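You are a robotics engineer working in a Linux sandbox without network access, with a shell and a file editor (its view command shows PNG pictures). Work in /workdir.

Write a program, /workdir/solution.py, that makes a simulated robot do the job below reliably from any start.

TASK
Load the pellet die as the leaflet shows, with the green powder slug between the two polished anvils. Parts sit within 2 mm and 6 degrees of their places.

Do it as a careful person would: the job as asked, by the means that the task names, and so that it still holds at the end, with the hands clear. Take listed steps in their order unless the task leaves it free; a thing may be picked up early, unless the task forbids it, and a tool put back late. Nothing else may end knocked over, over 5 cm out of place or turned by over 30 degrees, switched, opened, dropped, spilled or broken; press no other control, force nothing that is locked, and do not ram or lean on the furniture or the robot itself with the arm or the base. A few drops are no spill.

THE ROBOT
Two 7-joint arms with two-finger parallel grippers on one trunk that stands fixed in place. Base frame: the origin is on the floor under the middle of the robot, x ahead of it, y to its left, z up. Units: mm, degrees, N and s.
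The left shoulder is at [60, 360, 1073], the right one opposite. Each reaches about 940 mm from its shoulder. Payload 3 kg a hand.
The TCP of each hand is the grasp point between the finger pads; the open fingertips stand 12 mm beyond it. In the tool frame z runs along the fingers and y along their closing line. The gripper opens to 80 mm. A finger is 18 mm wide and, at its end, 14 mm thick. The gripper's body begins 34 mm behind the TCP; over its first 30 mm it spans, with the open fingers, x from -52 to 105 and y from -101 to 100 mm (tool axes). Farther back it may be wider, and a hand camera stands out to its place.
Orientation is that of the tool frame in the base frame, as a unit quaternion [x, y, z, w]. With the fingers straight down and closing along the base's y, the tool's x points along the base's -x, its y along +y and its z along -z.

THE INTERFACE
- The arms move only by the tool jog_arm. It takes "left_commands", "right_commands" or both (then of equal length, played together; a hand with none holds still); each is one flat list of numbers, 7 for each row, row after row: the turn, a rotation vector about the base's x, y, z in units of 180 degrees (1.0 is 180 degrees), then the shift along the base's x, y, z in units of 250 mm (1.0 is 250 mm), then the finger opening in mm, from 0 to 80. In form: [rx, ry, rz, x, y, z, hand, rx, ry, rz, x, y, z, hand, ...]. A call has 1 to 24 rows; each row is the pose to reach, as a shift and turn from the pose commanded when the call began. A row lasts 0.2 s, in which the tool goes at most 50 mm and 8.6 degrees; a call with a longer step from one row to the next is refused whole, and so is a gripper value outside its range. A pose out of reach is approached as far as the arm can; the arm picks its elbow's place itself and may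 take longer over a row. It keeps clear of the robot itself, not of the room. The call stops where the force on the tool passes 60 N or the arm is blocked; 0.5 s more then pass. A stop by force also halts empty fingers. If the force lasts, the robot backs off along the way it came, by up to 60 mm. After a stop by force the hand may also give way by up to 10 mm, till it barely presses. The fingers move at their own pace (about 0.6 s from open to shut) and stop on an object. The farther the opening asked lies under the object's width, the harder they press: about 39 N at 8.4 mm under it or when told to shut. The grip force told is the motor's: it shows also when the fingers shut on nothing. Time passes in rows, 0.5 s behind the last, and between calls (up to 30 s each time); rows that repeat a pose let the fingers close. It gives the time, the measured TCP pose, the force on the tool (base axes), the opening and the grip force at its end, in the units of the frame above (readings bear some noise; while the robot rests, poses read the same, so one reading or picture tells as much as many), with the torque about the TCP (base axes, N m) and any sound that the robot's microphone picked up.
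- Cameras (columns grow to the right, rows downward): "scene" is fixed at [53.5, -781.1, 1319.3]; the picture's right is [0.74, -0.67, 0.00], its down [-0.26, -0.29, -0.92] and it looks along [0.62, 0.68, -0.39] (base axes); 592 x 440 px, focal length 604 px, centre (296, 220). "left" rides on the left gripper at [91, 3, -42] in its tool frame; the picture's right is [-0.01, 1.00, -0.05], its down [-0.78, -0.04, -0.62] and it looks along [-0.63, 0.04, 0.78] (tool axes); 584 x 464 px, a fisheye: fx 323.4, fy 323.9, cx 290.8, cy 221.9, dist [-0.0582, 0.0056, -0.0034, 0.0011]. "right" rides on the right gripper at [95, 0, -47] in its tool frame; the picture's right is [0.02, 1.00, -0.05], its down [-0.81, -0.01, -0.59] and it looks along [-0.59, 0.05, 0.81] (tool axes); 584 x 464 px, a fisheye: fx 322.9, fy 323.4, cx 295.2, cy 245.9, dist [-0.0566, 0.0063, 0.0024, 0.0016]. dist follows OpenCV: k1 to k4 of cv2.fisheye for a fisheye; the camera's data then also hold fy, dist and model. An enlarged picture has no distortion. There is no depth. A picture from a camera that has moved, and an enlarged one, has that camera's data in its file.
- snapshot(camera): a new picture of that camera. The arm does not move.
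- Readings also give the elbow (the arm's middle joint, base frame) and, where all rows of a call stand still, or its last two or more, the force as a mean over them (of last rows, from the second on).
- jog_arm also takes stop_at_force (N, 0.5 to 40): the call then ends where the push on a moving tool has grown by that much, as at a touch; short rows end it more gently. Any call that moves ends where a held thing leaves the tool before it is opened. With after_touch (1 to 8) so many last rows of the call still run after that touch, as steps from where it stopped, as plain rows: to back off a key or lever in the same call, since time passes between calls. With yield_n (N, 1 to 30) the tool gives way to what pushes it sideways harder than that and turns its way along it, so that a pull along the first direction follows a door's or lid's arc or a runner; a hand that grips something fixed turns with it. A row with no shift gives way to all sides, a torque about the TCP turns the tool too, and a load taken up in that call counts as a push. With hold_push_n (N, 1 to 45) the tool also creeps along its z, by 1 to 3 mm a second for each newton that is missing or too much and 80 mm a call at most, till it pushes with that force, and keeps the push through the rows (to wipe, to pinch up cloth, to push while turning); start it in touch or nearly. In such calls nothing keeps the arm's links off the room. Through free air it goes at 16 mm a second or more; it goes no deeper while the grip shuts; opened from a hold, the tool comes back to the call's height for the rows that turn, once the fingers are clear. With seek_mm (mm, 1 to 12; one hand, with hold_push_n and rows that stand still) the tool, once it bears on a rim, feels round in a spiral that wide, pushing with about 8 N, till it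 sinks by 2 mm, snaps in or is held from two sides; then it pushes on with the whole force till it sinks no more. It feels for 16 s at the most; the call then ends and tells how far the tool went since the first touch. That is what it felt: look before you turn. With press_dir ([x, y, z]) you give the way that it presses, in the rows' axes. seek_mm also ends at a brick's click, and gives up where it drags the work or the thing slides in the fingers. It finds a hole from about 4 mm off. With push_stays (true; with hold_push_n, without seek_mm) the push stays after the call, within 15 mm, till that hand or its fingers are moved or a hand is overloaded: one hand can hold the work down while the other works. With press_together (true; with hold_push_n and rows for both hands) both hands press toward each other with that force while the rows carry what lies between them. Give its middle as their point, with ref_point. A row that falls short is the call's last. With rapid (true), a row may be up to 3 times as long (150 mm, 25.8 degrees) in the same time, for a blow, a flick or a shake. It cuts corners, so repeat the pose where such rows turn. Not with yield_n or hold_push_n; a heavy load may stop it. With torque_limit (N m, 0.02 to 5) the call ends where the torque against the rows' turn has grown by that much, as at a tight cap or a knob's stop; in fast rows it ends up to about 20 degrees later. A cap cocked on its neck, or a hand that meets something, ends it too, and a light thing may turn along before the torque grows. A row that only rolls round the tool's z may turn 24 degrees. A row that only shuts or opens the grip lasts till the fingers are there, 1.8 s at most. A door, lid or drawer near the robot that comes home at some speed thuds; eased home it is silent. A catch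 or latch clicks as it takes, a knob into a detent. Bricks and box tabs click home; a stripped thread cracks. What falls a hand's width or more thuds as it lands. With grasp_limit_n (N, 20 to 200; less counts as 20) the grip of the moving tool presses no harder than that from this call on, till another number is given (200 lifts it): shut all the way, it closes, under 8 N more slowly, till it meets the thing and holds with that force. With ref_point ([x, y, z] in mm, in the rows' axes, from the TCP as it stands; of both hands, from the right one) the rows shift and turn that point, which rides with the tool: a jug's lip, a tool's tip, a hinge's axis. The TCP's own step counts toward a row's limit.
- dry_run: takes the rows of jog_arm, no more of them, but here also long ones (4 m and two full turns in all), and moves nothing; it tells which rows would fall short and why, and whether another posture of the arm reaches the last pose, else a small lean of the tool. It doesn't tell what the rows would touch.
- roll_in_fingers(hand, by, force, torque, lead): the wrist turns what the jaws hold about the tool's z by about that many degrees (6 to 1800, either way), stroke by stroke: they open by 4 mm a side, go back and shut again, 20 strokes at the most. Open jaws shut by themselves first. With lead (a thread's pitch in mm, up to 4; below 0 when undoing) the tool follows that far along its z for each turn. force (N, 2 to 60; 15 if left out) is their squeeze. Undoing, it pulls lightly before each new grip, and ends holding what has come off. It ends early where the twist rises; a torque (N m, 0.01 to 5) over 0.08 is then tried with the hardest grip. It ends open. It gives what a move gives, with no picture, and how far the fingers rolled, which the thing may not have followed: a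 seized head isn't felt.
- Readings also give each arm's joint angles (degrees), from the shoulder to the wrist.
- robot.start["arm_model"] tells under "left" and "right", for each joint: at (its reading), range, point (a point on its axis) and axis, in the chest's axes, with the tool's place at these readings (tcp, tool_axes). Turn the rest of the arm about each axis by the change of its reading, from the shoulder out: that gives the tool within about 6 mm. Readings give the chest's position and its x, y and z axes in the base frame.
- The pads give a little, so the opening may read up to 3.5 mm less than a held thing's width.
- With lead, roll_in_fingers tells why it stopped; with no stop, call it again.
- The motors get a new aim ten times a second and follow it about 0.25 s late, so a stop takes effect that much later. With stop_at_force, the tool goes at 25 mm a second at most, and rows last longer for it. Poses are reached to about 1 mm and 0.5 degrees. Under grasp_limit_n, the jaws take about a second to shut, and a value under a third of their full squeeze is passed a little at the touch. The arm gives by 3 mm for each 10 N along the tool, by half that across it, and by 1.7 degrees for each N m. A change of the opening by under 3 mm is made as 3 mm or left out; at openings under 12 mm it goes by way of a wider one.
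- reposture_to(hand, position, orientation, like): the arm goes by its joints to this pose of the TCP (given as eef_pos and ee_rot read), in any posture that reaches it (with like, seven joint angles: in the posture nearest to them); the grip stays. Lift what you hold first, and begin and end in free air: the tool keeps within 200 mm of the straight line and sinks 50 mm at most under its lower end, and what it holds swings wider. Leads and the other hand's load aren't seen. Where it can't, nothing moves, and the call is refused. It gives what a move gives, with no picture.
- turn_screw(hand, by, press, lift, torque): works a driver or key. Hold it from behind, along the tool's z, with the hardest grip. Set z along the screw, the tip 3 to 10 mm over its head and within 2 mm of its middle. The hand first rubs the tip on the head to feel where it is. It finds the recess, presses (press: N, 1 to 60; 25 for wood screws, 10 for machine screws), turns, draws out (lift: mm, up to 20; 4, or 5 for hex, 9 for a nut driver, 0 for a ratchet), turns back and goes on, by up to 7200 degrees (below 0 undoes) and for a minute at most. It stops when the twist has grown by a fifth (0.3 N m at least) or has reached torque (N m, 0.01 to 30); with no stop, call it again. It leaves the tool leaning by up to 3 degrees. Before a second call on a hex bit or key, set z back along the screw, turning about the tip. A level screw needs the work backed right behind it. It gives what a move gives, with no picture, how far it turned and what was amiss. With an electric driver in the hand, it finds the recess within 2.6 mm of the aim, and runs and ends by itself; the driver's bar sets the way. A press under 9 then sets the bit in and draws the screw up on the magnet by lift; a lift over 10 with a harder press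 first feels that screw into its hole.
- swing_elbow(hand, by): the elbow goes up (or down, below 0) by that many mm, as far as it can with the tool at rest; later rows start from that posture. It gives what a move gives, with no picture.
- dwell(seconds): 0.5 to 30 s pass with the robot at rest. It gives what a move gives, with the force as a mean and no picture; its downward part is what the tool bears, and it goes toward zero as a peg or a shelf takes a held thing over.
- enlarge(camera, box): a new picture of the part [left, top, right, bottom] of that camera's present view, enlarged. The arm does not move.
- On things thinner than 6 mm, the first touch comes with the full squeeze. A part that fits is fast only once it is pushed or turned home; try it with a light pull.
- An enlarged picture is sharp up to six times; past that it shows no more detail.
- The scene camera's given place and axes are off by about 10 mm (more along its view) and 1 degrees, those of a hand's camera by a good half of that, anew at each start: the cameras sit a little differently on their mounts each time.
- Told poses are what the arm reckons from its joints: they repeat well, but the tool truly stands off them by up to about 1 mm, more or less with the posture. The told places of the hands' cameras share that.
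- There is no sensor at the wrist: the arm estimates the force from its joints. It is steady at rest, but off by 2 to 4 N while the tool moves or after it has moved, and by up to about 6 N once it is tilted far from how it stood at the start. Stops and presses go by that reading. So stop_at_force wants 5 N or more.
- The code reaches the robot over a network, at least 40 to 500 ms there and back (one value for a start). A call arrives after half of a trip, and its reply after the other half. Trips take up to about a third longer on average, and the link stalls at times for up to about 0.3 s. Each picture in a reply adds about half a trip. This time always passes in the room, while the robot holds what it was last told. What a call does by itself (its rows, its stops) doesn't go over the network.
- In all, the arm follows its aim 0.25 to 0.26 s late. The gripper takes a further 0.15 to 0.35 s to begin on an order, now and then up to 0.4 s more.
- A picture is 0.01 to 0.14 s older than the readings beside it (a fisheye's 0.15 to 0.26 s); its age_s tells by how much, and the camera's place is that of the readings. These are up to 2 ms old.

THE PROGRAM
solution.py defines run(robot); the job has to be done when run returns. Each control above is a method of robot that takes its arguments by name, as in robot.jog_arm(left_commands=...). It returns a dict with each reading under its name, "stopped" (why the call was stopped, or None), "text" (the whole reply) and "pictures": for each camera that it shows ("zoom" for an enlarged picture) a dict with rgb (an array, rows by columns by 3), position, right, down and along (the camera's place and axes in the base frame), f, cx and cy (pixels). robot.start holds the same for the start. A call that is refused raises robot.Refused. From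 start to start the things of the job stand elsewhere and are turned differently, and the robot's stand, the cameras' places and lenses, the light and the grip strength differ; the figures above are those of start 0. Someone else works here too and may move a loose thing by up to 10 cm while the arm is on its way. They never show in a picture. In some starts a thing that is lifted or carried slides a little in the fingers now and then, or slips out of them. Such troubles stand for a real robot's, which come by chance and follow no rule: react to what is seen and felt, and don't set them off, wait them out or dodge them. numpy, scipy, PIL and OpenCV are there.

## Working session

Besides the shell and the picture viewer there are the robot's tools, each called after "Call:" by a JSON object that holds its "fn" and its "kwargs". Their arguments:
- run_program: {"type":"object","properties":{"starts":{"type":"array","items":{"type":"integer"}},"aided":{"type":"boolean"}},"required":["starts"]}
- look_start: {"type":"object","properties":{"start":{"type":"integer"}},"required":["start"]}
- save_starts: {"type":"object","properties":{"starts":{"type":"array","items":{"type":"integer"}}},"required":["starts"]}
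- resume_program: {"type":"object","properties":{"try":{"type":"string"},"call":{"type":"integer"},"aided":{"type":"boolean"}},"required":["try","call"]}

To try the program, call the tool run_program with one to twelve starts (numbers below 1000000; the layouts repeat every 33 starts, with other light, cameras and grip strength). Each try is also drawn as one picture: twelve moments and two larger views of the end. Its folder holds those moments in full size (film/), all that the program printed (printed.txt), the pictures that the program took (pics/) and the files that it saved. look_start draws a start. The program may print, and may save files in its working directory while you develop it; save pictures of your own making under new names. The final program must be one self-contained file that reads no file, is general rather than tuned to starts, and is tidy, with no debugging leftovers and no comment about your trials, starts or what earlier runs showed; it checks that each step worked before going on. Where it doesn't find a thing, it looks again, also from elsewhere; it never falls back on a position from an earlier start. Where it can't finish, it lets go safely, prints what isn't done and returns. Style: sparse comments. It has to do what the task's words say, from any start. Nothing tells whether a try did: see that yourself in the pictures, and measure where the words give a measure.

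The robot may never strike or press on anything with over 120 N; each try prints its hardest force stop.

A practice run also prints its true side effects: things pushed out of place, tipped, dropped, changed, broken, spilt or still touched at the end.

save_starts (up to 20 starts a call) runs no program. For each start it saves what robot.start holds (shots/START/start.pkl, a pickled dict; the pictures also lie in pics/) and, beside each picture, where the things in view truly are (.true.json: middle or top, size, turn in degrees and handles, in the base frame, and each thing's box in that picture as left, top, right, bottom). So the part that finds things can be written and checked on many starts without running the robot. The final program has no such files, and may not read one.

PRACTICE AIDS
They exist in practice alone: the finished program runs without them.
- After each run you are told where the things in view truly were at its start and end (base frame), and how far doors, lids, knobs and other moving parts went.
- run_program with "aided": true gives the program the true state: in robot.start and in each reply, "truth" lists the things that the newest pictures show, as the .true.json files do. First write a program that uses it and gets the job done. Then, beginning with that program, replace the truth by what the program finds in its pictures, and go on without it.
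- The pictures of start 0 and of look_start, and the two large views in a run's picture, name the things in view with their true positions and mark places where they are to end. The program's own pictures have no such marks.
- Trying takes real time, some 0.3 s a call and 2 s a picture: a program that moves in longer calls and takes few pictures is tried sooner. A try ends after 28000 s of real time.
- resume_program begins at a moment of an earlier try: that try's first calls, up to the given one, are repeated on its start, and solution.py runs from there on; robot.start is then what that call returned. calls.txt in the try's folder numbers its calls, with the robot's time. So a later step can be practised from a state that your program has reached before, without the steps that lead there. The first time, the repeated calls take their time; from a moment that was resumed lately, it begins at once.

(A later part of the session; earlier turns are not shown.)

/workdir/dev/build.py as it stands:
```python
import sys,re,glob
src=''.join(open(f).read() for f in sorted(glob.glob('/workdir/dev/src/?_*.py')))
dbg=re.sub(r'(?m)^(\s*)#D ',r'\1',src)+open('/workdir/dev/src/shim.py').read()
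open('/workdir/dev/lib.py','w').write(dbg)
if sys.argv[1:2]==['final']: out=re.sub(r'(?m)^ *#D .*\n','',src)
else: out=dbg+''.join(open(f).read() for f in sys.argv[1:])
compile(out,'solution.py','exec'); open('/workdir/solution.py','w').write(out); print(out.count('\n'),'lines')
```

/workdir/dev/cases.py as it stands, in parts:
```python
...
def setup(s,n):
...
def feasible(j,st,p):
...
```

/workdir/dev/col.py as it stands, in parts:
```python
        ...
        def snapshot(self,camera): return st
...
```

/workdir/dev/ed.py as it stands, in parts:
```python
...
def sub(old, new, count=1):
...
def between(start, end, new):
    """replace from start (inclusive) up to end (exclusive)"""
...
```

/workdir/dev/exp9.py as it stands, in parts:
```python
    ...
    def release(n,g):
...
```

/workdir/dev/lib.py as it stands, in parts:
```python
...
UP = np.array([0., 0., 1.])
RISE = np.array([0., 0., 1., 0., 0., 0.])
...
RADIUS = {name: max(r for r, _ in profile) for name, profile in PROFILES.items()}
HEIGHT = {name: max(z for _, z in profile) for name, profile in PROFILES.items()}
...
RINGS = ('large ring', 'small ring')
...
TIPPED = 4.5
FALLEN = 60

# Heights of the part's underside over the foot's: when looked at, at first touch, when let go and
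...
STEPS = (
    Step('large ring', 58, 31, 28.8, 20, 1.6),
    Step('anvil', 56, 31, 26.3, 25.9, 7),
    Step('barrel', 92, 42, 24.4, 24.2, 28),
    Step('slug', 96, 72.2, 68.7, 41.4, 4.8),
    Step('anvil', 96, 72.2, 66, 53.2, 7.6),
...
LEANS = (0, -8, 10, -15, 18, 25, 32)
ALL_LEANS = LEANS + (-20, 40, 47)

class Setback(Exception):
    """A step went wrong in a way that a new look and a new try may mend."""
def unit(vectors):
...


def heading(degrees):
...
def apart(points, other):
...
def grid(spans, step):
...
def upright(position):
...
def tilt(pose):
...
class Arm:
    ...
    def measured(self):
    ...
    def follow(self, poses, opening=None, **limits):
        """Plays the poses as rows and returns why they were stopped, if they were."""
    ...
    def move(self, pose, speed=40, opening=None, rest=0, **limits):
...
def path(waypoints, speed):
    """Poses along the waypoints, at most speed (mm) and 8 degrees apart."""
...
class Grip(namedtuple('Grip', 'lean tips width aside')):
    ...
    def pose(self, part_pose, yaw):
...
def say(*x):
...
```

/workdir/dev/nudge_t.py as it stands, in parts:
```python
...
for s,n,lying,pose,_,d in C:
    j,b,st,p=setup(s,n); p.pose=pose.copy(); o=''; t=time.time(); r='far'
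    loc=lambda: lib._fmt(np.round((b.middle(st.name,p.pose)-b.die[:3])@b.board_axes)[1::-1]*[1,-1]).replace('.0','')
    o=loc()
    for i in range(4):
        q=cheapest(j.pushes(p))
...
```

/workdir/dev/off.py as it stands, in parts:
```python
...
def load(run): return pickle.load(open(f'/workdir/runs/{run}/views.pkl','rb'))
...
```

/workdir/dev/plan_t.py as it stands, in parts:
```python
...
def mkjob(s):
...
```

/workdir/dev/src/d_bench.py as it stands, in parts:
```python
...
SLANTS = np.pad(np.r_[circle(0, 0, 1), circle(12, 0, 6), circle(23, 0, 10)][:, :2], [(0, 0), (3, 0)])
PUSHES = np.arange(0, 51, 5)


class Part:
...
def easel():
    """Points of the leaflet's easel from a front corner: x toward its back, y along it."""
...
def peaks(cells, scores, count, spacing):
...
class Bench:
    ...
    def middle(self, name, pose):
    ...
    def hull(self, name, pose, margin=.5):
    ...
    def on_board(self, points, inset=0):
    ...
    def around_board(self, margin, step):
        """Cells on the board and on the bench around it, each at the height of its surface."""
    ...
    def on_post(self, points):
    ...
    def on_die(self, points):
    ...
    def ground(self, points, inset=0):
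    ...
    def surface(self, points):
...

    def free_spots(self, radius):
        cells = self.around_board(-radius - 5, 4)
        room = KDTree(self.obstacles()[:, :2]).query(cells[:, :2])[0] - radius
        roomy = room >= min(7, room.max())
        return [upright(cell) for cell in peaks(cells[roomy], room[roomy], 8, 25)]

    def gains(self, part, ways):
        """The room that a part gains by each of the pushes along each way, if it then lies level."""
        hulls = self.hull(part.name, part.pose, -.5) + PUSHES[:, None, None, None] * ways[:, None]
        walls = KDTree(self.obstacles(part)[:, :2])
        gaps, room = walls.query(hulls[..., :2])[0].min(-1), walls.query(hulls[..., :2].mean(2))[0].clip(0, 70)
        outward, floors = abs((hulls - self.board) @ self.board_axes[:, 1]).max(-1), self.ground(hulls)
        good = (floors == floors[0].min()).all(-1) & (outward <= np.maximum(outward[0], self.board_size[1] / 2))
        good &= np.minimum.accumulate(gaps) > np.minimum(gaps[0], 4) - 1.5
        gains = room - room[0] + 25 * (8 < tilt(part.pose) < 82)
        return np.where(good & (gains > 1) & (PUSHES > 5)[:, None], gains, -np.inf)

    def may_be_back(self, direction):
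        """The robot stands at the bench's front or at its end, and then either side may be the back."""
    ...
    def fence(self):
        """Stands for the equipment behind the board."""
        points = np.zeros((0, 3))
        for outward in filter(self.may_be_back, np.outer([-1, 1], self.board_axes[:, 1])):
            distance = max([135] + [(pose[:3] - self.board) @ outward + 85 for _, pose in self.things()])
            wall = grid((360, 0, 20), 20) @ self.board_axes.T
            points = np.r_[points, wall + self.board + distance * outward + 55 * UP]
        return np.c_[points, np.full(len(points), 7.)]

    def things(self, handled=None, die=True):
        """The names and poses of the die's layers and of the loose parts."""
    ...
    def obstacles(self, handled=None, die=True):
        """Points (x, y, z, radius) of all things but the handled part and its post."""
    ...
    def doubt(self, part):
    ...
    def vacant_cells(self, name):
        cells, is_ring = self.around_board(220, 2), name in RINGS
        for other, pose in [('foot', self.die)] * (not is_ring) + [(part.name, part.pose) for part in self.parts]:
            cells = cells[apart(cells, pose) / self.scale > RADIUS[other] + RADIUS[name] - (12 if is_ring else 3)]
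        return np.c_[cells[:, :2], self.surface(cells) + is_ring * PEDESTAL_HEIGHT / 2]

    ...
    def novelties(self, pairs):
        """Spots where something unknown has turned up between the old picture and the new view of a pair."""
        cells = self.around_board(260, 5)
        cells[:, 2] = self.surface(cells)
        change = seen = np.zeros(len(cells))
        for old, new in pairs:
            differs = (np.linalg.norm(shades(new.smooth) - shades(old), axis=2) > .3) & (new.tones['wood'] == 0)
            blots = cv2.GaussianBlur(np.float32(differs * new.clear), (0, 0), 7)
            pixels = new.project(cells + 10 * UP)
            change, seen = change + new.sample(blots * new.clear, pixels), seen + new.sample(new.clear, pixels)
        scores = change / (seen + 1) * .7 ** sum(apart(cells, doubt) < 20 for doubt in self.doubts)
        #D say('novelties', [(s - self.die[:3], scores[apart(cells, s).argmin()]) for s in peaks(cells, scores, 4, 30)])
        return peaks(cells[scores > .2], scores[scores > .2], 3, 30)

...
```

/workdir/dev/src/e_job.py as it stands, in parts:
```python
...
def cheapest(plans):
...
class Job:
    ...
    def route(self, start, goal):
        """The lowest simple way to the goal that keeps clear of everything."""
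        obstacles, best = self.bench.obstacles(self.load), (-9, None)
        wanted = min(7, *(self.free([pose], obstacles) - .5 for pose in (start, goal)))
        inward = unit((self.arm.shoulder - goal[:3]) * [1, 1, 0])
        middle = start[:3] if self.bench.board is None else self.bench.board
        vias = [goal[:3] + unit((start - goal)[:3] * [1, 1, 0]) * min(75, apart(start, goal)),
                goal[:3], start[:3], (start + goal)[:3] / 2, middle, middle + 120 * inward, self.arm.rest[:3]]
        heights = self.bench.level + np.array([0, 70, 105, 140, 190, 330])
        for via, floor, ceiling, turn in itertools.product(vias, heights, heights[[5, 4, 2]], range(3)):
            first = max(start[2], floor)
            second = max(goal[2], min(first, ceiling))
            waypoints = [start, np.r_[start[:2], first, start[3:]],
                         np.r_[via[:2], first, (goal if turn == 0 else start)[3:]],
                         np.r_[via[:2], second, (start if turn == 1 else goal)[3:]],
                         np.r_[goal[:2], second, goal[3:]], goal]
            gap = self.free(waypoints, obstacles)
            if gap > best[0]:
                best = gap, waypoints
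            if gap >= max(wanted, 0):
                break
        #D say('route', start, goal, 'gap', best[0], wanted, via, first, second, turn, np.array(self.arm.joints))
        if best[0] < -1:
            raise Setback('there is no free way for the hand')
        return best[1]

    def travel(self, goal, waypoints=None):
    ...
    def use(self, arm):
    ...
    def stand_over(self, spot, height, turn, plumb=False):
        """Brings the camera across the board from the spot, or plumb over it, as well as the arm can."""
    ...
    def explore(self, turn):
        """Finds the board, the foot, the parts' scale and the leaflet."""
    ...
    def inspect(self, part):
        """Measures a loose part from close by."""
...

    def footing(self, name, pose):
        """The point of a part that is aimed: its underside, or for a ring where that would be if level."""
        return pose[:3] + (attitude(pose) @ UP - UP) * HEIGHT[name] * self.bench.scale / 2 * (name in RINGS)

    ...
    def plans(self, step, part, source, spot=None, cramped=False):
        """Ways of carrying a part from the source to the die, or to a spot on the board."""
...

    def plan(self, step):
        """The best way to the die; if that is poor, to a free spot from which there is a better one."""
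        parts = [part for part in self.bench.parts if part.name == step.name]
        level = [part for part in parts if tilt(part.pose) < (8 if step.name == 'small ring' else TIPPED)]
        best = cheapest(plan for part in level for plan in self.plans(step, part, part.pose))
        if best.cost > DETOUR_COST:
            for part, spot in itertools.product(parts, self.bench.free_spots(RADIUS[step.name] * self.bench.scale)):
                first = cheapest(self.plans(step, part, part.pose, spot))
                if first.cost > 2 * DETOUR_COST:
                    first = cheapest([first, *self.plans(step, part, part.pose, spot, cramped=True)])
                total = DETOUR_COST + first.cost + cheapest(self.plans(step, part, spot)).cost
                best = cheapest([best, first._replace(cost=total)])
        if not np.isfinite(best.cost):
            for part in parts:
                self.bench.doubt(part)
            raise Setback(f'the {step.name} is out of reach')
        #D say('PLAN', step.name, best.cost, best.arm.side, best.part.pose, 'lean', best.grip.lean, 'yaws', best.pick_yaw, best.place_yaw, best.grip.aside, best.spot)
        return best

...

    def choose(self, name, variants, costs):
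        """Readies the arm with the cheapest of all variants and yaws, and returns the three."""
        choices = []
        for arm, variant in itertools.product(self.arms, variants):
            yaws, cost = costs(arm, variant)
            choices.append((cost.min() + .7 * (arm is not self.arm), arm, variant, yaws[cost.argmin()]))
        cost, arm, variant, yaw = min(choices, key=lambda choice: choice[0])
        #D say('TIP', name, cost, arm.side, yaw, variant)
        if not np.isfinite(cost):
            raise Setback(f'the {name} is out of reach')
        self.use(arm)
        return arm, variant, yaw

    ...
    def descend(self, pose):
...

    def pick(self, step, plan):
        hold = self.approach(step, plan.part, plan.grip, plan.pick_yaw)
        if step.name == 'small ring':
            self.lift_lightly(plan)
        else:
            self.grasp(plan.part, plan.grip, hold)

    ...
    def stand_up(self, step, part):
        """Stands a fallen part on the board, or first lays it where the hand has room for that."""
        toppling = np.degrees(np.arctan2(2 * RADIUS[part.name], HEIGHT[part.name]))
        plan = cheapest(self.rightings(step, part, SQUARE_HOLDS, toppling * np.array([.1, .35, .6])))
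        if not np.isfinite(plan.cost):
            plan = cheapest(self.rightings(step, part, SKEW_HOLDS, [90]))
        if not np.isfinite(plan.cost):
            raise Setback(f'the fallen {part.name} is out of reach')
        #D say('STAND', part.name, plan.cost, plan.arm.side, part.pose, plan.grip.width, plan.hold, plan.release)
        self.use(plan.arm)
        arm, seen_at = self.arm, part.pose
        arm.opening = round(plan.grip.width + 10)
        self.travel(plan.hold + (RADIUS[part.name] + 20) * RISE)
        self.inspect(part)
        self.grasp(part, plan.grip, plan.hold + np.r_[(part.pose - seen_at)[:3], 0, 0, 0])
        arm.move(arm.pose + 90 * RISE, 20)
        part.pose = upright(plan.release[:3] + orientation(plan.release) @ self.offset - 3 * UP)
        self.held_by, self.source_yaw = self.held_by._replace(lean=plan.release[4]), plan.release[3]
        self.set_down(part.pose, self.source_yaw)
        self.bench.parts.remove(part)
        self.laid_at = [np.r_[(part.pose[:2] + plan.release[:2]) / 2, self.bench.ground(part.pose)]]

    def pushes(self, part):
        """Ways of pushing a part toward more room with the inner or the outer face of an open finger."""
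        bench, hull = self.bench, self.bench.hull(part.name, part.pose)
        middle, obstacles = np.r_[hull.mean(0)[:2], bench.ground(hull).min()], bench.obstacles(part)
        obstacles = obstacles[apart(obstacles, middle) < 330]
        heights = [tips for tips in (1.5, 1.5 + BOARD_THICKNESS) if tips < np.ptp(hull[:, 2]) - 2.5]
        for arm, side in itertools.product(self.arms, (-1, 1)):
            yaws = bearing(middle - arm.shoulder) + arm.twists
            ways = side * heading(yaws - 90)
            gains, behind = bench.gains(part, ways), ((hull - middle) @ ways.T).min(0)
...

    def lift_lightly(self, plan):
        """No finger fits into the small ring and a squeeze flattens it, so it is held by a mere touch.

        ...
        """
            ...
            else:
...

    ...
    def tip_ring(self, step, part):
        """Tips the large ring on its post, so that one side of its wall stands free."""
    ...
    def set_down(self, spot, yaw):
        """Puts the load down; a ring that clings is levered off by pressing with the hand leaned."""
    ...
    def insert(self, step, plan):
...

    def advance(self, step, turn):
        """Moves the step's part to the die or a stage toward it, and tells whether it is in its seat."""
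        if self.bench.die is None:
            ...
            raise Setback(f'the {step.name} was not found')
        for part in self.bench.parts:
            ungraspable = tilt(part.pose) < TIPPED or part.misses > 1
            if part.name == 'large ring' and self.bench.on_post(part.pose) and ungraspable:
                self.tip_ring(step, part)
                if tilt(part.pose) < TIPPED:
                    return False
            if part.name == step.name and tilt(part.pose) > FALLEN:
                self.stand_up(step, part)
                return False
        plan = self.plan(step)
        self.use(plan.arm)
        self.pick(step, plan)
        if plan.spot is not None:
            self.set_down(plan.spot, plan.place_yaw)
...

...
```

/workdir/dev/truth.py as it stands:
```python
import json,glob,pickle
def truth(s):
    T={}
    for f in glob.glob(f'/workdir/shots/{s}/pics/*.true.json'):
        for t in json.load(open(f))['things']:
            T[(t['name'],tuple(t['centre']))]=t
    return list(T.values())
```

```bash
cd /workdir/dev && python3 - <<'E'
from ed import *
sub('''FALLEN = 60
''','''LEANING = 11
FALLEN = 60
''')
sub('''25 * (8 < tilt(part.pose) < 82)''','''25 * (LEANING < tilt(part.pose) < 90 - LEANING)''')
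sub('''    def free_spots(self, radius):
        cells = self.around_board(-radius - 5, 4)
        room = KDTree(self.obstacles()[:, :2]).query(cells[:, :2])[0] - radius
        roomy = room >= min(7, room.max())
        return [upright(cell) for cell in peaks(cells[roomy], room[roomy], 8, 25)]
''','''    def room(self, points, handled=None):
        return KDTree(self.obstacles(handled)[:, :2]).query(points[..., :2])[0]

    def free_spots(self, radius):
        cells = self.around_board(-radius - 5, 4)
        room = self.room(cells) - radius
        roomy = room >= min(7, room.max())
        return [upright(cell) for cell in peaks(cells[roomy], room[roomy], 8, 25)]

    def clearing(self, part):
        """The open place on the board nearest to the die, from which a fallen part is easily taken up."""
        cells = self.around_board(-40, 4)
        return cells[(apart(cells, self.die) - 3 * self.room(cells, part).clip(0, 30)).argmin()]
''')
sub('''        walls = KDTree(self.obstacles(part)[:, :2])
        gaps, room = walls.query(hulls[..., :2])[0].min(-1), walls.query(hulls[..., :2].mean(2))[0].clip(0, 70)
''','''        gaps, room = self.room(hulls, part).min(-1), self.room(hulls.mean(2), part).clip(0, 70)
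''')
sub('''        vias = [goal[:3] + unit((start - goal)[:3] * [1, 1, 0]) * min(75, apart(start, goal)),
                goal[:3], start[:3], (start + goal)[:3] / 2, middle, middle + 120 * inward, self.arm.rest[:3]]
''','''        vias = [goal[:3] + unit((start - goal)[:3] * [1, 1, 0]) * min(75, apart(start, goal)),
                goal[:3], start[:3], (start + goal)[:3] / 2, middle, middle + 120 * inward, self.arm.rest[:3]]
        if self.load and goal[2] > start[2] + 40:
            vias.insert(0, min(start[:3], self.bench.clearing(self.load), key=lambda via: apart(via, goal)))
''')
sub('''        if not np.isfinite(best.cost):
            for part in parts:
                self.bench.doubt(part)
            raise Setback(f'the {step.name} is out of reach')
        #D say('PLAN',''','''        #D np.isfinite(best.cost) and say('PLAN',''')
sub('''        if not np.isfinite(plan.cost):
            raise Setback(f'the fallen {part.name} is out of reach')
''','''        if not np.isfinite(plan.cost):
            return self.make_room(part)
''')
sub('''        self.bench.parts.remove(part)
        self.laid_at = [np.r_[(part.pose[:2] + plan.release[:2]) / 2, self.bench.ground(part.pose)]]
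''','''        self.leave(part, (part.pose[:3] + plan.release[:3]) / 2)

    def leave(self, part, spot):
        """Notes that a part is now near the spot and has to be found anew."""
        self.bench.parts.remove(part)
        self.laid_at = [np.r_[spot[:2], self.bench.ground(spot)]]

    def nudge(self, part):
        """Pushes a part toward more room, and tells whether there was a way to do so."""
        plan = cheapest(self.pushes(part))
        #D say('NUDGE', part.name, part.pose, plan.cost, *([plan.arm.side, plan.start, plan.end] if np.isfinite(plan.cost) else []))
        if not np.isfinite(plan.cost):
            return False
        self.use(plan.arm)
        arm, way = self.arm, unit(plan.end - plan.start)
        arm.opening = 80
        self.travel(plan.start + 25 * RISE)
        self.descend(plan.start)
        arm.move(plan.end, 2, rest=1, stop_at_force=8)
        self.leave(part, self.bench.middle(part.name, part.pose) + (arm.pose - plan.start)[:3])
        arm.follow(path([arm.pose, arm.pose - 2 * way, arm.pose - 2 * way + 25 * RISE], 6))
        return True

    def make_room(self, part):
        if not self.nudge(part):
            self.bench.doubt(part)
            raise Setback(f'the {part.name} is out of reach')
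''')
# move pushes into the planning section
import re
s=open('src/e_job.py').read()
i=s.index('    def pushes(self, part):'); j=s.index('    def lift_lightly(self, plan):'); blk=s[i:j]; s=s[:i]+s[j:]
s=s.replace('    def choose(self, name, variants, costs):',blk+'    def choose(self, name, variants, costs):')
open('src/e_job.py','w').write(s)
sub('''if tips < np.ptp(hull[:, 2]) - 2.5]''','''if tips + 2.5 < np.ptp(hull[:, 2]) < 33]''')
sub('''        for part in self.bench.parts:
            ungraspable = tilt(part.pose) < TIPPED or part.misses > 1
            if part.name == 'large ring' and self.bench.on_post(part.pose) and ungraspable:
                self.tip_ring(step, part)
                if tilt(part.pose) < TIPPED:
                    return False
            if part.name == step.name and tilt(part.pose) > FALLEN:
                self.stand_up(step, part)
                return False
        plan = self.plan(step)
''','''        parts = [part for part in self.bench.parts if part.name == step.name]
        if not all(self.make_ready(step, part, turn) for part in parts):
            return False
        plan = self.plan(step, parts)
        if not np.isfinite(plan.cost):
            self.look_down_on(parts[-1], turn)
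            self.make_room(parts[-1])
            return False
''')
sub('''    def plan(self, step):
        """The best way to the die; if that is poor, to a free spot from which there is a better one."""
        parts = [part for part in self.bench.parts if part.name == step.name]
''','''    def plan(self, step, parts):
        """The best way to the die; if that is poor, to a free spot from which there is a better one."""
''')
sub('''    def advance(self, step, turn):
''','''    def make_ready(self, step, part, turn):
        """Works on a part that cannot be taken as it lies, and tells whether it can be taken at once."""
        bench = self.bench
        if tilt(part.pose) > FALLEN:
            self.stand_up(step, part)
            return False
        if part.name == 'large ring' and bench.on_post(part.pose) and (tilt(part.pose) < TIPPED or part.misses > 1):
            self.tip_ring(step, part)
            return tilt(part.pose) >= TIPPED
        if part.name in RINGS and not (bench.on_board(part.pose, 8) or bench.on_die(part.pose)):
            self.look_down_on(part, turn)
            return not (tilt(part.pose) and self.nudge(part))
        return True

    def advance(self, step, turn):
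''')
sub('''    def footing(self, name, pose):
''','''    def look_down_on(self, part, turn):
        self.stand_over(part.pose, 150, turn, plumb=True)
        self.inspect(part)
        if tilt(part.pose) < LEANING:
            part.pose = upright(np.r_[part.pose[:2], self.bench.surface(part.pose)])

    def footing(self, name, pose):
''')
E
cat > x_res.py <<'E'
_CASES = {342: (6, [(661, 260), (671, 178)], None), 346: (4, [(666, 145), (675, 63)], (756, -143)), 248: (4, [(641, 268), (642, 188)], (680, -50))}
def resume(job, case):
    n, posts, lead = _CASES[case]; b = job.bench
    low = min(job.arms, key=lambda a: a.pose[2]); job.arm = low
    low.pose[3] = low.measured()[3]
    low.move(np.r_[low.pose[:2], max(low.pose[2], 1060), low.pose[3:]], opening=80); job.travel(low.rest); job.arm = None
    b.layers += [(s.name, s.seat) for s in STEPS[:n]]
    job.explore(0)
    for name, p in zip(RINGS, posts): b.posts[name] = (np.r_[p, 0] - b.board) @ b.board_axes * [1, 1, 0]
    if lead: job.laid_at = [np.r_[lead, b.level]]
    return n
def finish(job, n):
    print([s.name for s in itertools.dropwhile(job.complete, STEPS[n:])]); job.travel(job.arm.rest)
E
cat > x_a.py <<'E'
def experiment(job):
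    v = job.robot.snapshot(camera='scene'); x = [t['centre'][1] for t in v['truth'] if t['name'] == 'die leaflet'][0]
    finish(job, resume(job, 342 if x > -400 else 346))
E
cd .. && python3 dev/build.py dev/x_res.py dev/x_a.py && tail -3 runs/072_start342/calls.txt runs/072_start346/calls.txt 2>/dev/null || (tail -n 2 runs/072_start342/calls.txt;  tail -n 2 runs/072_start346/calls.txt); grep -n enlarge runs/072_start342/calls.txt | sed -n 38,52p | tr '\n' ';';  grep -n enlarge runs/072_start346/calls.txt | tail -n 9 | tr '\n' ';'
```

```text
1823 lines
553 956.5 s jog_arm
554 957.5 s jog_arm
404 629.0 s jog_arm
405 630.2 s jog_arm
233:233 353.6 s enlarge;238:238 360.5 s enlarge;241:241 364.9 s enlarge;248:248 374.7 s enlarge;261:261 390.7 s enlarge;266:266 398.0 s enlarge;269:269 401.7 s enlarge;274:274 408.9 s enlarge;283:283 420.1 s enlarge;298:298 442.5 s enlarge;301:301 447.9 s enlarge;339:339 502.0 s enlarge;350:350 523.3 s enlarge;360:360 541.3 s enlarge;370:370 558.2 s enlarge;202:202 324.0 s enlarge;204:204 326.1 s enlarge;214:214 341.0 s enlarge;219:219 348.3 s enlarge;221:221 351.1 s enlarge;239:239 374.9 s enlarge;242:242 379.1 s enlarge;264:264 410.7 s enlarge;268:268 416.9 s enlarge;
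```

Call:
{"fn": "resume_program", "kwargs": {"try": "072_start342", "call": 307, "aided": true}}

```text
start 342: the program ran to its end; ended at 459 s after 3 calls; force stops 0; side effects: none; picture: runs/073_start342/film.png
truly, at the start (base frame, mm): die foot middle [739.0, -79.0, 864.0], turned -25.0 degrees; large seal ring middle [661.0, 260.0, 869.0], turned 172.0 degrees; polished anvil middle [729.0, 126.0, 866.0], turned 92.0 degrees; die barrel middle [744.0, 262.0, 882.0], turned -13.0 degrees; green powder slug middle [672.0, 119.0, 865.0], turned -49.0 degrees; polished anvil middle [677.0, 9.0, 866.0], turned -115.0 degrees; long plunger middle [776.0, 27.0, 883.0], turned 151.0 degrees; small seal ring middle [671.0, 178.0, 869.0], turned -172.0 degrees; die leaflet middle [756.0, -361.0, 982.0], turned -88.0 degrees; die parts board middle [712.0, 152.0, 860.0], turned -83.0 degrees; balance power switch middle [898.0, 289.0, 900.0], turned to -7.0 degrees (shut -7.0, open 7.0); chalk suspension tube middle [918.0, -201.0, 900.0], turned -85.0 degrees; chalk suspension tube middle [924.0, -274.0, 900.0], turned -85.0 degrees; balance tare button middle [913.0, 148.0, 901.0], slid to -0.0 (shut 0.0, open 3.0); hot plate stirrer speed dial middle [927.0, -91.0, 904.0], turned to 70.2 degrees (shut 0.0, open 240.0); glass rod middle [865.0, -17.0, 853.0], turned -85.0 degrees
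truly, at the end (base frame, mm): die foot middle [737.0, -79.0, 864.0], turned -25.0 degrees; large seal ring middle [734.0, -87.0, 871.0], turned 85.0 degrees; die barrel middle [734.0, -87.0, 897.0], turned -38.0 degrees; long plunger middle [733.0, -87.0, 941.0], turned 142.0 degrees; small seal ring middle [717.0, -11.0, 858.0], turned -180.0 degrees; die parts board middle [712.0, 152.0, 860.0], turned -83.0 degrees; balance power switch middle [898.0, 289.0, 900.0], turned to -7.0 degrees (shut -7.0, open 7.0); balance tare button middle [913.0, 148.0, 901.0], slid to -0.0 (shut 0.0, open 3.0); hot plate stirrer heat dial middle [918.0, 8.0, 904.0], turned to 180.1 degrees (shut 0.0, open 240.0); glass rod middle [865.0, -17.0, 853.0], turned -85.0 degrees; balance middle [1008.0, 227.0, 887.0], turned -85.0 degrees; hot plate stirrer power switch middle [924.0, -42.0, 896.0], turned to -7.0 degrees (shut -7.0, open 7.0); balance pan middle [1050.0, 231.0, 935.0], slid to 0.0 (shut -1.0, open 6.0); main bench first top drawer middle [793.0, 62.0, 677.0], slid to 0.0 (shut 0.0, open 370.0); hot plate stirrer speed dial middle [927.0, -91.0, 904.0], turned to 70.2 degrees (shut 0.0, open 240.0)
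truly, parts that move: balance power switch turns from -7 (shut) to 7 (open) degrees: -7 at the start, -7 to -7 on the way, -7 at the end; balance tare button slides from 0 (shut) to 3 (open) mm: -0 at the start, -0 to -0 on the way, -0 at the end; hot plate stirrer speed dial turns from 0 (shut) to 240 (open) degrees: 70.2 at the start, 70.2 to 70.2 on the way, 70.2 at the end; hot plate stirrer heat dial turns from 0 (shut) to 240 (open) degrees: 180.1 at the start, 180.1 to 180.1 on the way, 180.1 at the end; hot plate stirrer power switch turns from -7 (shut) to 7 (open) degrees: -7 at the start, -7 to -7 on the way, -7 at the end; balance pan slides from -1 (shut) to 6 (open) mm: 0 at the start, 0 to 0 on the way, 0 at the end; main bench first top drawer slides from 0 (shut) to 370 (open) mm: 0 at the start, 0 to 0 on the way, 0 at the end

                            ~~~~~~~~~~~~~~~~~~~~~~~~~~~~~~~~~~~~~~~~^^^^^^^^^^^
  File "solution.py", line 1822, in experiment
    v = job.robot.snapshot(camera='scene'); x = [t['centre'][1] for t in v['truth'] if t['name'] == 'die leaflet'][0]
                                                ~~~~~~~~~~~~~~~~~~~~~~~~~~~~~~~~~~~~~~~~~~~~~~~~~~~~~~~~~~~~~~~~~~^^^
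IndexError: list index out of range
```

Call:
{"fn": "resume_program", "kwargs": {"try": "072_start346", "call": 228, "aided": true}}

```text
start 346: the program ran to its end; ended at 2239 s after 1252 calls; force stops 0; side effects: die anvil was dropped, not set down; picture: runs/074_start346/film.png
truly, at the start (base frame, mm): die foot middle [746.0, -194.0, 867.0], turned -102.0 degrees; large seal ring middle [666.0, 145.0, 871.0], turned -7.0 degrees; polished anvil middle [657.0, -22.0, 869.0], turned 97.0 degrees; die barrel middle [732.0, 147.0, 886.0], turned 146.0 degrees; green powder slug middle [758.0, -11.0, 867.0], turned -164.0 degrees; polished anvil middle [703.0, -71.0, 869.0], turned -46.0 degrees; long plunger middle [754.0, -83.0, 887.0], turned 145.0 degrees; small seal ring middle [675.0, 63.0, 871.0], turned 172.0 degrees; die parts board middle [718.0, 38.0, 862.0], turned -84.0 degrees; die leaflet middle [718.0, -475.0, 984.0], turned -93.0 degrees
truly, at the end (base frame, mm): die foot middle [746.0, -194.0, 867.0], turned -102.0 degrees; large seal ring middle [737.0, -193.0, 874.0], turned -57.0 degrees; die barrel middle [737.0, -192.0, 902.0], turned 67.0 degrees; polished anvil middle [756.0, -143.0, 861.0], turned 137.0 degrees; long plunger middle [754.0, -84.0, 887.0], turned 145.0 degrees; small seal ring middle [675.0, 63.0, 871.0], turned 172.0 degrees; die leaflet middle [718.0, -475.0, 984.0], turned -93.0 degrees
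truly, parts that move: balance tare button slides from 0 (shut) to 3 (open) mm: -0 at the start, -0 to -0 on the way, -0 at the end; balance power switch turns from -7 (shut) to 7 (open) degrees: -7 at the start, -7 to -7 on the way, -7 at the end; hot plate stirrer heat dial turns from 0 (shut) to 240 (open) degrees: 216.2 at the start, 216.2 to 216.2 on the way, 216.2 at the end; hot plate stirrer power switch turns from -7 (shut) to 7 (open) degrees: -7 at the start, -7 to -7 on the way, -7 at the end; hot plate stirrer speed dial turns from 0 (shut) to 240 (open) degrees: 25.1 at the start, 25.1 to 25.1 on the way, 25.1 at the end; balance pan slides from -1 (shut) to 6 (open) mm: 0 at the start, 0 to 0 on the way, 0 at the end; main bench first top drawer slides from 0 (shut) to 370 (open) mm: 0 at the start, 0 to 0 on the way, 0 at the end
Trying again: the anvil is out of reach.
Trying again: the anvil is out of reach.
Trying again: the anvil is out of reach.
Trying again: the anvil is out of reach.
Trying again: there is no free way for the hand.
Trying again: there is no free way for the hand.
Trying again: the anvil is out of reach.
Trying again: the anvil is out of reach.
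Trying again: the anvil is out of reach.
Trying again: there is no free way for the hand.
Trying again: there is no free way for the hand.
Trying again: the anvil is out of reach.
Trying again: the anvil is out of reach.
Trying again: the anvil is out of reach.
Trying again: the anvil is out of reach.
Trying again: the anvil is out of reach.
Trying again: there is no free way for the hand.
Trying again: the anvil is out of reach.
Trying again: the anvil is out of reach.
Trying again: there is no free way for the hand.
Trying again: the anvil is out of reach.
Trying again: the anvil is out of reach.
Trying again: there is no free way for the hand.
Trying again: the anvil is out of reach.
['anvil', 'plunger', 'small ring']
```

```bash
cd /workdir && grep -v -e route -e settle runs/074_start346/out.txt | cut -c1-230 | head -40; grep -B3 "no free way" runs/074_start346/out.txt | cut -c1-260 | head -10
```

```text
376 #-1 mount left [-0.4 -2.8 3.0 0.2 0.2 0.1] 0.920
381 #0 board [715.3 36.5 860.0] 95.50 [308.3 159.0] 0.957 [[718.0 38.00 862.0] -84.00 [306.0 154.0] 0]
385 #1 board [716.4 37.4 860.0] 95.50 [307.2 156.0] 0.959 [[718.0 38.00 862.0] -84.00 [306.0 154.0] 0]
392 #3 board [719.6 37.3 851.0] 95.50 [315.1 160.1] 0.961 [[718.0 38.00 862.0] -84.00 [306.0 154.0] 0]
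392 #3 find foot [31.7 30.0 27.5 27.3] ERR[0.3 1.5 -7.0]
392 #3 find foot [32.8 32.4 32.3 31.2] ERR[6.5 -7.7 -6.4]
392 #3 find foot [37.4 37.4 35.8 20.2] ERR[2.3 -4.0 -5.8]
392 #3 find foot [48.9 20.1 19.9 19.7] ERR[0.9 -4.7 -5.2]
392 #3 find foot [56.2 52.4 20.7 20.4] ERR[0.2 -3.8 -4.6]
392 #3 find foot [51.9 51.6 20.2 20.1] ERR[3.6 -7.9 -11.0]
401 #5 leaflet 0.500 [720.9 -479.9 846.0] -93.00 [[718.0 -475.0 984.0] -93.00 [420.0 193.0] 0]
409 #9 foot [735.9 -192.4 851.3 -0.0 0.0] 0.881 1.042 ERR[-1.4 -0.2 0.5] level 841 1.038
409 #9 board [715.9 37.2 861.3] 95.50 [306.0 155.4] 0.958 [[718.0 38.00 862.0] -84.00 [306.0 154.0] 0]
409 #9 leaflet 0.565 [719.4 -475.6 851.3] -92.50 [[718.0 -475.0 984.0] -93.00 [420.0 193.0] 0]
420 #11 board [716.0 37.3 861.3] 95.50 [305.1 155.3] 0.959 [[718.0 38.00 862.0] -84.00 [306.0 154.0] 0]
420 #11 weigh die 0.564 ERR[-2.4 -0.2 0.5]
420 #11 find small ring [70.0 70.0 66.1 61.9] ERR[-1.6 -1.3 0.9] yaw 172
420 #11 find plunger [64.4 20.4 20.0 19.5] ERR[-2.3 0.2 0.4]
420 #11 find anvil [17.6 16.7 15.6 15.5] ERR[46.3 64.0 6.7] tilt 90
424 #12 weigh die 0.619 ERR[-2.4 -0.2 0.5]
424 #12 weigh small ring 0.692 ERR[-1.6 -1.3 -0.1] yaw 172
424 #12 weigh plunger 0.644 ERR[-2.3 0.2 0.4]
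424 #12 find anvil [18.7 15.5 15.4 14.9] ERR[56.4 44.8 -3.3] tilt 90
428 #13 weigh die 0.625 ERR[-2.4 -0.2 0.5]
428 #13 weigh small ring 0.695 ERR[-1.6 -1.3 -0.1] yaw 172
428 #13 weigh plunger 0.652 ERR[-2.3 0.2 0.4]
428 #13 find anvil [16.5 13.8 13.6 13.1] ERR[56.4 44.8 -3.3] tilt 90
432 #14 weigh die 0.607 ERR[-2.4 -0.2 0.5]
432 #14 weigh small ring 0.703 ERR[-1.6 -1.3 -0.1] yaw 172
432 #14 weigh plunger 0.641 ERR[-2.3 0.2 0.4]
432 #14 find anvil [13.3 12.6 12.1 12.0] ERR[38.0 232.9 -3.3] tilt 90
443 #16 fallen [61.6 34.6 36.6 41.1 54.0 60.1 60.2 56.8 47.4 37.4 40.1 40.4 44.6 48.1 50.2 50.0 47.3 41.8 37.0]
443 #16 SEARCH anvil share 0.828 [750.2 -149.8 859.6 -65.1 61.1] ERR[-0.1 -0.7 -1.3] tilt 90
443 #16 NUDGE anvil [750.2 -149.8 859.6 -65.1 61.1] inf
443 #16 SETBACK the anvil is out of reach
460 #18 board [716.0 37.4 861.3] 95.50 [305.0 155.2] 0.962 [[718.0 38.00 862.0] -84.00 [306.0 154.0] 0]
460 #18 weigh die 0.579 ERR[-1.4 -1.2 -0.5]
460 #18 weigh small ring 0.728 ERR[-1.6 -1.3 0.9] yaw 172
460 #18 weigh plunger 0.666 ERR[-2.3 0.2 0.4]
466 #19 weigh die 0.624 ERR[-1.4 -1.2 -0.5]
768 #79 route [662.4 -98.0 1056.0 188.0 0.0 0.0] [694.0 -85.4 971.0 190.1 0.0 0.0] gap 44.43 7 [662.4 -98.0 971.0] 1056.0 1056.0 0 [28.7 44.2 15.2 56.1 -10.8 81.1 49.6]
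772 #80 novelties [[[278.4 -146.9 0.0] 0.315] [[155.9 82.4 0.0] 0.293] [[200.7 86.7 0.0] 0.281] [[147.7 11.3 0.0] 0.277]]
772 #80 route [694.0 -85.4 971.0 190.1 0.0 0.0] [1035.4 -368.2 1021.3 -52.9 0.0 0.0] gap -9 -99.50 [360.1 400.0 1203.0] 1181.3 1021.3 2 [27.6 50.9 13.5 56.7 -11.0 73.6 49.5]
772 #80 SETBACK there is no free way for the hand
--
814 #89 settle miss [0.4 0.7 0.1 -0.1 0.0 -0.0]
815 #90 novelties [[[267.4 -152.0 0.0] 0.331] [[109.6 -133.4 0.0] 0.295] [[162.8 78.3 0.0] 0.294] [[144.7 11.0 0.0] 0.278]]
815 #90 route [694.0 -85.4 971.0 190.1 0.0 0.0] [1023.2 -372.5 1021.3 -53.4 0.0 0.0] gap -9 -99.50 [360.1 400.0 1203.0] 1181.3 1021.3 2 [28.1 51.0 12.7 56.4 -10.2 73.5 49.1]
815 #90 SETBACK there is no free way for the hand
--
```

```bash
cd /workdir/dev && cat > c346.py <<'E'
from cases import *
def mk346():
    j,b,st,p=setup(16,4); k=b.scale=1.042; b.level=851.3; b.die=np.array([736.4,-192.9,851.3,0,0]); b.board=np.array([716,37.3,861.3]); b.board_axes=np.stack([heading(95.5),heading(185.5),UP],1); b.board_size=np.array([305.,155.])
    p.pose=np.array([750.2,-149.8,860.6,-65.1,61.1]); [q for q in b.parts if q.name=='plunger'][0].pose=np.array([752,-83,861.3,0,0]); [q for q in b.parts if q.name=='small ring'][0].pose[2]=869.3
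    axes=np.stack([heading(-93+90),heading(-93),UP]); corner=np.r_[718,-475,b.level]-np.array([96.5,210,0])@axes; pts=easel()@axes+corner; b.leaflet=np.c_[pts,np.full(len(pts),7.)]
    return j,b,st,p
if __name__=='__main__':
  for rem in ('','plunger','fence','leaflet','plunger fence'):
    j,b,st,p=mk346()
    if 'plunger' in rem: b.parts=[q for q in b.parts if q.name!='plunger']
    if 'fence' in rem: b.fence=lambda:np.zeros((0,4))
    if 'leaflet' in rem: b.leaflet=b.leaflet[:0]
    q=cheapest(j.pushes(p)); print(rem,feasible(j,st,p),q.cost,*((q.start,q.end) if np.isfinite(q.cost) else ()))
E
python3 c346.py; cat > why.py <<'E'
from cases import *
w=int(sys.argv[1]); C=[c for c in pickle.load(open(f'/workdir/dev/cases{w}.pkl','rb')) if not c[4] and c[1]<5]
for s,n,lying,pose,_,d in C:
    o=[]
    for rem in ('parts','fence','parts fence'):
        j,b,st,p=setup(s,n); p.pose=pose.copy()
        if 'parts' in rem: b.parts=[q for q in b.parts if q is p or q.name in RINGS]
        if 'fence' in rem: b.fence=lambda:np.zeros((0,4))
        o.append(int(feasible(j,st,p)))
    print('%d:%d%d'%(s,n,lying),np.round((b.middle(st.name,p.pose)-b.die[:3])@b.board_axes*[-1,1,1])[1::-1].astype(int),*o,end=' | ')
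E
(OMP_NUM_THREADS=1 python3 why.py 0 > f1.txt 2>&1 & OMP_NUM_THREADS=1 python3 why.py 1 > f2.txt 2>&1; wait); cat f1.txt f2.txt
```

```text
 False inf
plunger False 7.011350751550663 [ 687.4 -126.5  877.5  257.4   40.     0. ] [ 729.4 -135.8  877.5  257.4   40.     0. ]
fence False inf
leaflet False inf
plunger fence False 7.011350751550663 [ 687.4 -126.5  877.5  257.4   40.     0. ] [ 729.4 -135.8  877.5  257.4   40.     0. ]
6:31 [-48  31] 1 0 1 | 6:40 [-34  43] 1 0 1 | 8:41 [38 67] 1 1 1 | 10:31 [47 45] 1 0 1 | 10:41 [40 50] 1 0 1 | 10:41 [48 42] 1 0 1 | 12:41 [ 0 59] 1 0 1 | 12:41 [76 -1] 0 0 0 | 16:31 [32 48] 0 0 0 | 16:41 [23 50] 0 0 1 | 16:40 [19 49] 0 0 0 | 20:31 [38 59] 0 0 1 | 20:41 [36 40] 0 0 0 | 30:31 [44 32] 0 0 0 | 32:31 [11 60] 0 0 0 | 32:41 [-10  59] 1 0 1 | 1:31 [47 32] 0 0 0 | 1:41 [33 52] 1 0 1 | 1:40 [36 43] 1 0 1 | 7:31 [18 52] 1 0 1 | 7:41 [-10  52] 1 0 1 | 7:41 [38 34] 0 0 0 | 7:40 [27 39] 0 0 0 | 13:41 [18 68] 1 0 1 | 13:41 [-65  24] 1 0 1 | 15:31 [29 51] 1 0 1 | 15:41 [30 60] 1 0 1 | 25:41 [53 32] 0 0 0 | 29:41 [63 47] 0 1 1 | 29:40 [31 52] 0 0 1 | 
```

```bash
cd /workdir/dev && python3 - <<'E'
from ed import *
sub('''    def free_spots(self, radius):
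        cells = self.around_board(-radius - 5, 4)
''','''    def free_spots(self, radius, far_from=None):
        cells = self.around_board(-radius - 5, 4)
        if far_from is not None:
            cells = cells[apart(cells, far_from) > ELBOW_ROOM + 10]
''')
sub('''PUSHES = np.arange(0, 51, 5)
''','''PUSHES = np.arange(0, 51, 5)
ELBOW_ROOM = 150
''')
sub('''    def make_room(self, part):
        if not self.nudge(part):
            self.bench.doubt(part)
            raise Setback(f'the {part.name} is out of reach')
''','''    def make_room(self, part):
        """Helps a part that no hand can get at, by moving a neighbour away or else the part itself."""
        bench, steps = self.bench, {step.name: step for step in STEPS if step.name not in RINGS}
        for other in sorted(bench.parts, key=lambda other: -HEIGHT[other.name]):
            if other is not part and other.name in steps and apart(other.pose, part.pose) < ELBOW_ROOM:
                spots = bench.free_spots(RADIUS[other.name] * bench.scale, part.pose) * (tilt(other.pose) < TIPPED)
                plan = cheapest(plan for spot in spots for plan in self.plans(steps[other.name], other, other.pose, spot))
                #D say('ASIDE', other.name, plan.cost, plan.spot)
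                if np.isfinite(plan.cost):
                    self.pick(steps[other.name], plan)
                    return self.set_down(plan.spot, plan.place_yaw)
        if not self.nudge(part):
            bench.doubt(part)
            raise Setback(f'the {part.name} is out of reach')
''')
sub('''        self.use(plan.arm)
        self.pick(step, plan)
''','''        self.pick(step, plan)
''')
sub('''    def pick(self, step, plan):
''','''    def pick(self, step, plan):
        self.use(plan.arm)
''')
sub('''                spots = bench.free_spots(RADIUS[other.name] * bench.scale, part.pose) * (tilt(other.pose) < TIPPED)
                plan = cheapest(plan for spot in spots for plan in self.plans(steps[other.name], other, other.pose, spot))
''','''                step, spots = steps[other.name], bench.free_spots(RADIUS[other.name] * bench.scale, part.pose)
                plan = cheapest(plan for spot in spots for plan in self.plans(step, other, other.pose, spot))
''')
sub('''                if np.isfinite(plan.cost):
                    self.pick(steps[other.name], plan)
''','''                if np.isfinite(plan.cost) and tilt(other.pose) < TIPPED:
                    self.pick(step, plan)
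''')
E
cd .. && python3 dev/build.py && cd dev && sed -i 's/p.pose=pose.copy(); o=/p.pose=pose.copy(); b.parts=[q for q in b.parts if q is p or q.name in RINGS]; o=/; s/^    for i in range(4):/    for i in range(4):\n        if i==0 and n<5 and feasible(j,st,p): r="ok0"; break/' nudge_t.py && (time (OMP_NUM_THREADS=1 python3 nudge_t.py 0 v > f1.txt 2>&1 & OMP_NUM_THREADS=1 python3 nudge_t.py 1 v > f2.txt 2>&1; wait)) 2>&1 | grep real; cat f1.txt f2.txt | grep -v " 6 0 " | cut -c1-300
```

```text
1820 lines
real	1m34.455s
6 5 1 x859 edge62 ac27 ax37 none0 [77 6] 1s
12 4 1 x807 edge85 ac-6 ax61 none0 [76 -1] 2s
12 5 1 x764 edge85 ac-6 ax7 none1 [13 73] l-15[48 75] 3s
16 3 1 x770 edge78 ac-5 ax16 none1 [32 48] l40[71 40] 6s
16 4 1 x747 edge78 ac-5 ax4 none2 [23 50] l40[73 41] l-15[73 66] 8s
16 4 0 x751 edge78 ac-5  none1 [19 49] l47[68 40] 3s
16 5 1 x821 edge78 ac-5 ax-22 none0 [65 51] 1s
20 4 1 x795 edge106 ac18 ax-52 none1 [36 40] l10[43 33] 6s
26 5 1 x806 edge77 ac-59 ax42 none2 [49 48] l40[97 36] l32[107 33] 5s
30 3 1 x701 edge89 ac-85 ax52 far [44 32] l40[50 25] l-8[58 12] l-8[61 -3] l0[62 -13] 19s
30 5 1 x761 edge89 ac-85 ax9 none2 [74 -2] l10[72 -27] l10[70 -37] 10s
32 5 1 x890 edge77 ac26 ax-12 none0 [60 51] 1s
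31:far=1 31:none1=1 31:ok0=2 31:ok1=1 31:ok2=1 40:none1=1 40:ok0=1 41:none0=1 41:none1=1 41:none2=1 41:ok0=5 51:none0=3 51:none1=1 51:none2=2 60:far=1 60:none0=6 60:none1=4 60:ok1=3 60:ok2=2
7 4 1 x798 edge66 ac5 ax-6 none2 [38 34] l-8[60 14] l-8[61 -16] 8s
7 4 0 x781 edge66 ac5  none0 [27 39] 2s
7 5 1 x833 edge66 ac5 ax-43 none0 [64 28] 1s
29 4 1 x703 edge66 ac3 ax-38 none0 [63 47] 2s
29 4 0 x680 edge66 ac3  far [31 52] l-8[44 44] l-8[54 34] l-15[61 26] l0[62 41] 8s
31 5 1 x813 edge62 ac-76 ax79 none3 [62 5] l0[65 -19] l10[61 -39] l10[58 -49] 11s
31:ok0=2 31:ok1=1 40:far=1 40:none0=1 40:ok0=1 41:none0=1 41:none2=1 41:ok0=5 41:ok1=1 51:none0=1 51:none3=1 60:none0=7 60:none1=4 60:none2=2 60:ok1=4
```

```bash
cd /workdir/dev && python3 - <<'E'
from ed import *
between('''    def gains(self, part, ways):''','''    def may_be_back(self, direction):''','''    def gains(self, part, ways):
        """What each of the pushes along each way gains in room and in nearness, if the part then lies level."""
        hulls = self.hull(part.name, part.pose, -.5) + PUSHES[:, None, None, None] * ways[:, None]
        gaps, middles = self.room(hulls, part).min(-1), hulls.mean(2)
        outward, floors = abs((hulls - self.board) @ self.board_axes[:, 1]).max(-1), self.ground(hulls)
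        good = (floors == floors[0].min()).all(-1) & (outward <= np.maximum(outward[0], self.board_size[1] / 2))
        good &= np.minimum.accumulate(gaps) > np.minimum(gaps[0], 4) - 1.5
        merits = self.room(middles, part).clip(0, 70) - .7 * apart(middles, np.zeros(2))
        gains = merits - merits[0] + 25 * (LEANING < tilt(part.pose) < 90 - LEANING)
        return np.where(good & (gains > 1) & (PUSHES > 5)[:, None], gains, -np.inf)

''')
E
cd .. && python3 dev/build.py && cd dev && (time (OMP_NUM_THREADS=1 python3 nudge_t.py 0 v > f1.txt 2>&1 & OMP_NUM_THREADS=1 python3 nudge_t.py 1 v > f2.txt 2>&1; wait)) 2>&1 | grep real; cat f1.txt f2.txt | cut -c1-300
```

```text
1821 lines
real	1m2.973s
0 6 0 x739 edge55 ac-21  none0 [67 22] 1s
4 6 0 x680 edge63 ac-76  none0 [33 45] 1s
6 5 1 x859 edge62 ac27 ax37 none0 [77 6] 1s
8 6 0 x795 edge103 ac-8  none0 [54 56] 1s
8 6 0 x710 edge103 ac-8  none0 [-30 54] 1s
12 4 1 x807 edge85 ac-6 ax61 none0 [76 -1] 2s
12 6 0 x762 edge85 ac-6  none0 [33 46] 1s
12 6 0 x763 edge85 ac-6  none0 [36 63] 1s
14 6 0 x789 edge110 ac16  none0 [25 61] 1s
16 6 0 x757 edge78 ac-5  none0 [25 57] 1s
18 6 0 x762 edge103 ac-2  none0 [56 44] 1s
20 4 1 x795 edge106 ac18 ax-52 none0 [36 40] 3s
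20 6 0 x786 edge106 ac18  none0 [36 74] 1s
26 5 1 x806 edge77 ac-59 ax42 none3 [49 48] l-15[93 40] l32[103 38] l32[102 53] 8s
26 6 0 x770 edge77 ac-59  none0 [-5 60] 0s
26 6 0 x839 edge77 ac-59  none0 [61 35] 1s
30 3 1 x701 edge89 ac-85 ax52 none0 [44 32] 4s
30 5 1 x761 edge89 ac-85 ax9 none2 [74 -2] l10[72 -27] l10[70 -37] 10s
30 6 0 x683 edge89 ac-85  none0 [20 62] 1s
32 5 1 x890 edge77 ac26 ax-12 none0 [60 51] 1s
32 6 0 x772 edge77 ac26  none0 [-32 53] 1s
31:none0=1 31:ok0=2 31:ok1=2 31:ok2=1 40:ok0=1 40:ok1=1 41:none0=2 41:ok0=5 41:ok1=1 51:none0=2 51:none2=1 51:none3=1 51:ok1=2 60:none0=14 60:ok1=2
1 6 0 x754 edge80 ac-66  none0 [73 -10] 1s
1 6 0 x709 edge80 ac-66  none0 [33 61] 1s
7 4 0 x781 edge66 ac5  none1 [27 39] l25[17 39] 5s
7 5 1 x833 edge66 ac5 ax-43 none0 [64 28] 1s
7 6 0 x792 edge66 ac5  none0 [38 39] 1s
7 6 0 x810 edge66 ac5  none0 [60 19] 1s
9 6 0 x667 edge102 ac-25  none0 [33 51] 1s
9 6 0 x673 edge102 ac-25  none0 [40 46] 1s
15 6 0 x743 edge89 ac-14  none0 [15 67] 1s
17 6 0 x719 edge104 ac-7  none0 [38 55] 1s
21 6 0 x696 edge94 ac-9  none0 [37 50] 1s
21 6 0 x686 edge94 ac-9  none0 [26 55] 1s
23 6 0 x822 edge78 ac-56  none0 [56 48] 1s
25 6 0 x793 edge71 ac-81  none0 [54 22] 1s
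27 6 0 x745 edge98 ac-37  none0 [27 59] 1s
29 4 1 x703 edge66 ac3 ax-38 none0 [63 47] 3s
29 6 0 x591 edge66 ac3  none0 [-58 40] 0s
29 6 0 x716 edge66 ac3  none0 [74 29] 1s
31 5 1 x813 edge62 ac-76 ax79 none2 [62 5] l0[61 -25] l10[53 -48] 8s
31:ok0=2 31:ok1=1 40:none1=1 40:ok0=1 40:ok2=1 41:none0=1 41:ok0=5 41:ok1=2 51:none0=1 51:none2=1 60:none0=15 60:ok1=2
```

```bash
cd /workdir/dev && python3 - <<'E'
from ed import *
sub('''        merits = self.room(middles, part).clip(0, 70) - .7 * apart(middles, np.zeros(2))
        gains = merits - merits[0] + 25 * (LEANING < tilt(part.pose) < 90 - LEANING)
        return np.where(good & (gains > 1) & (PUSHES > 5)[:, None], gains, -np.inf)
''','''        room, distance = self.room(middles, part).clip(0, 70), apart(middles, np.zeros(2))
        roomier = room - room[0] + 25 * (LEANING < tilt(part.pose) < 90 - LEANING)
        gains = roomier + .7 * (distance[0] - distance)
        return np.where(good & (np.maximum(roomier, gains) > 1) & (PUSHES > 5)[:, None], gains, -np.inf)
''')
sub('''ALL_LEANS = LEANS + (-20, 40, 47)''','''ALL_LEANS = LEANS + (-12, -20, 40, 47)''')
sub('''        cells, is_ring = self.around_board(220, 2), name in RINGS
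''','''        cells, is_ring = self.around_board(STRAYING, 2), name in RINGS
''')
sub('''        cells = self.around_board(260, 5)
''','''        cells = self.around_board(STRAYING, 5)
''')
sub('''PUSHES = np.arange(0, 51, 5)
''','''# How far beyond the board's ends and sides a lost part is looked for.
STRAYING = (240, 90)
PUSHES = np.arange(0, 51, 5)
''')
sub('''            wall = grid((360, 0, 20), 20) @ self.board_axes.T
            points = np.r_[points, wall + self.board + distance * outward + 55 * UP]
''','''            wall = grid((360, 0, 20), 20) @ self.board_axes.T
            points = np.r_[points, wall + self.board + min(distance, 165) * outward + 55 * UP]
''')
E
sed -i "s/v = job.robot.snapshot.*/x = job.robot.start['time_s']/; s/342 if x > -400 else 346/342 if x > 420 else 346/" x_a.py; cd .. && python3 dev/build.py dev/x_res.py dev/x_a.py && cd dev && python3 - <<'E'
from plan_t import *
o=[]
for s in list(range(36))+list(range(201,300)):
    try: j=mkjob(s)
    except Exception: continue
    if not j: continue
    b=j.bench
    o.append((int(max((p[:3]-b.board)@w for w in filter(b.may_be_back,np.outer([-1,1],b.board_axes[:,1])) for _,p in b.things())),s))
print(sorted(o)[-14:])
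E
```

```text
1840 lines
[(55, 251), (56, 8), (56, 20), (56, 206), (56, 239), (56, 272), (56, 284), (57, 26), (57, 224), (58, 0), (58, 33), (58, 231), (58, 264), (58, 297)]
```

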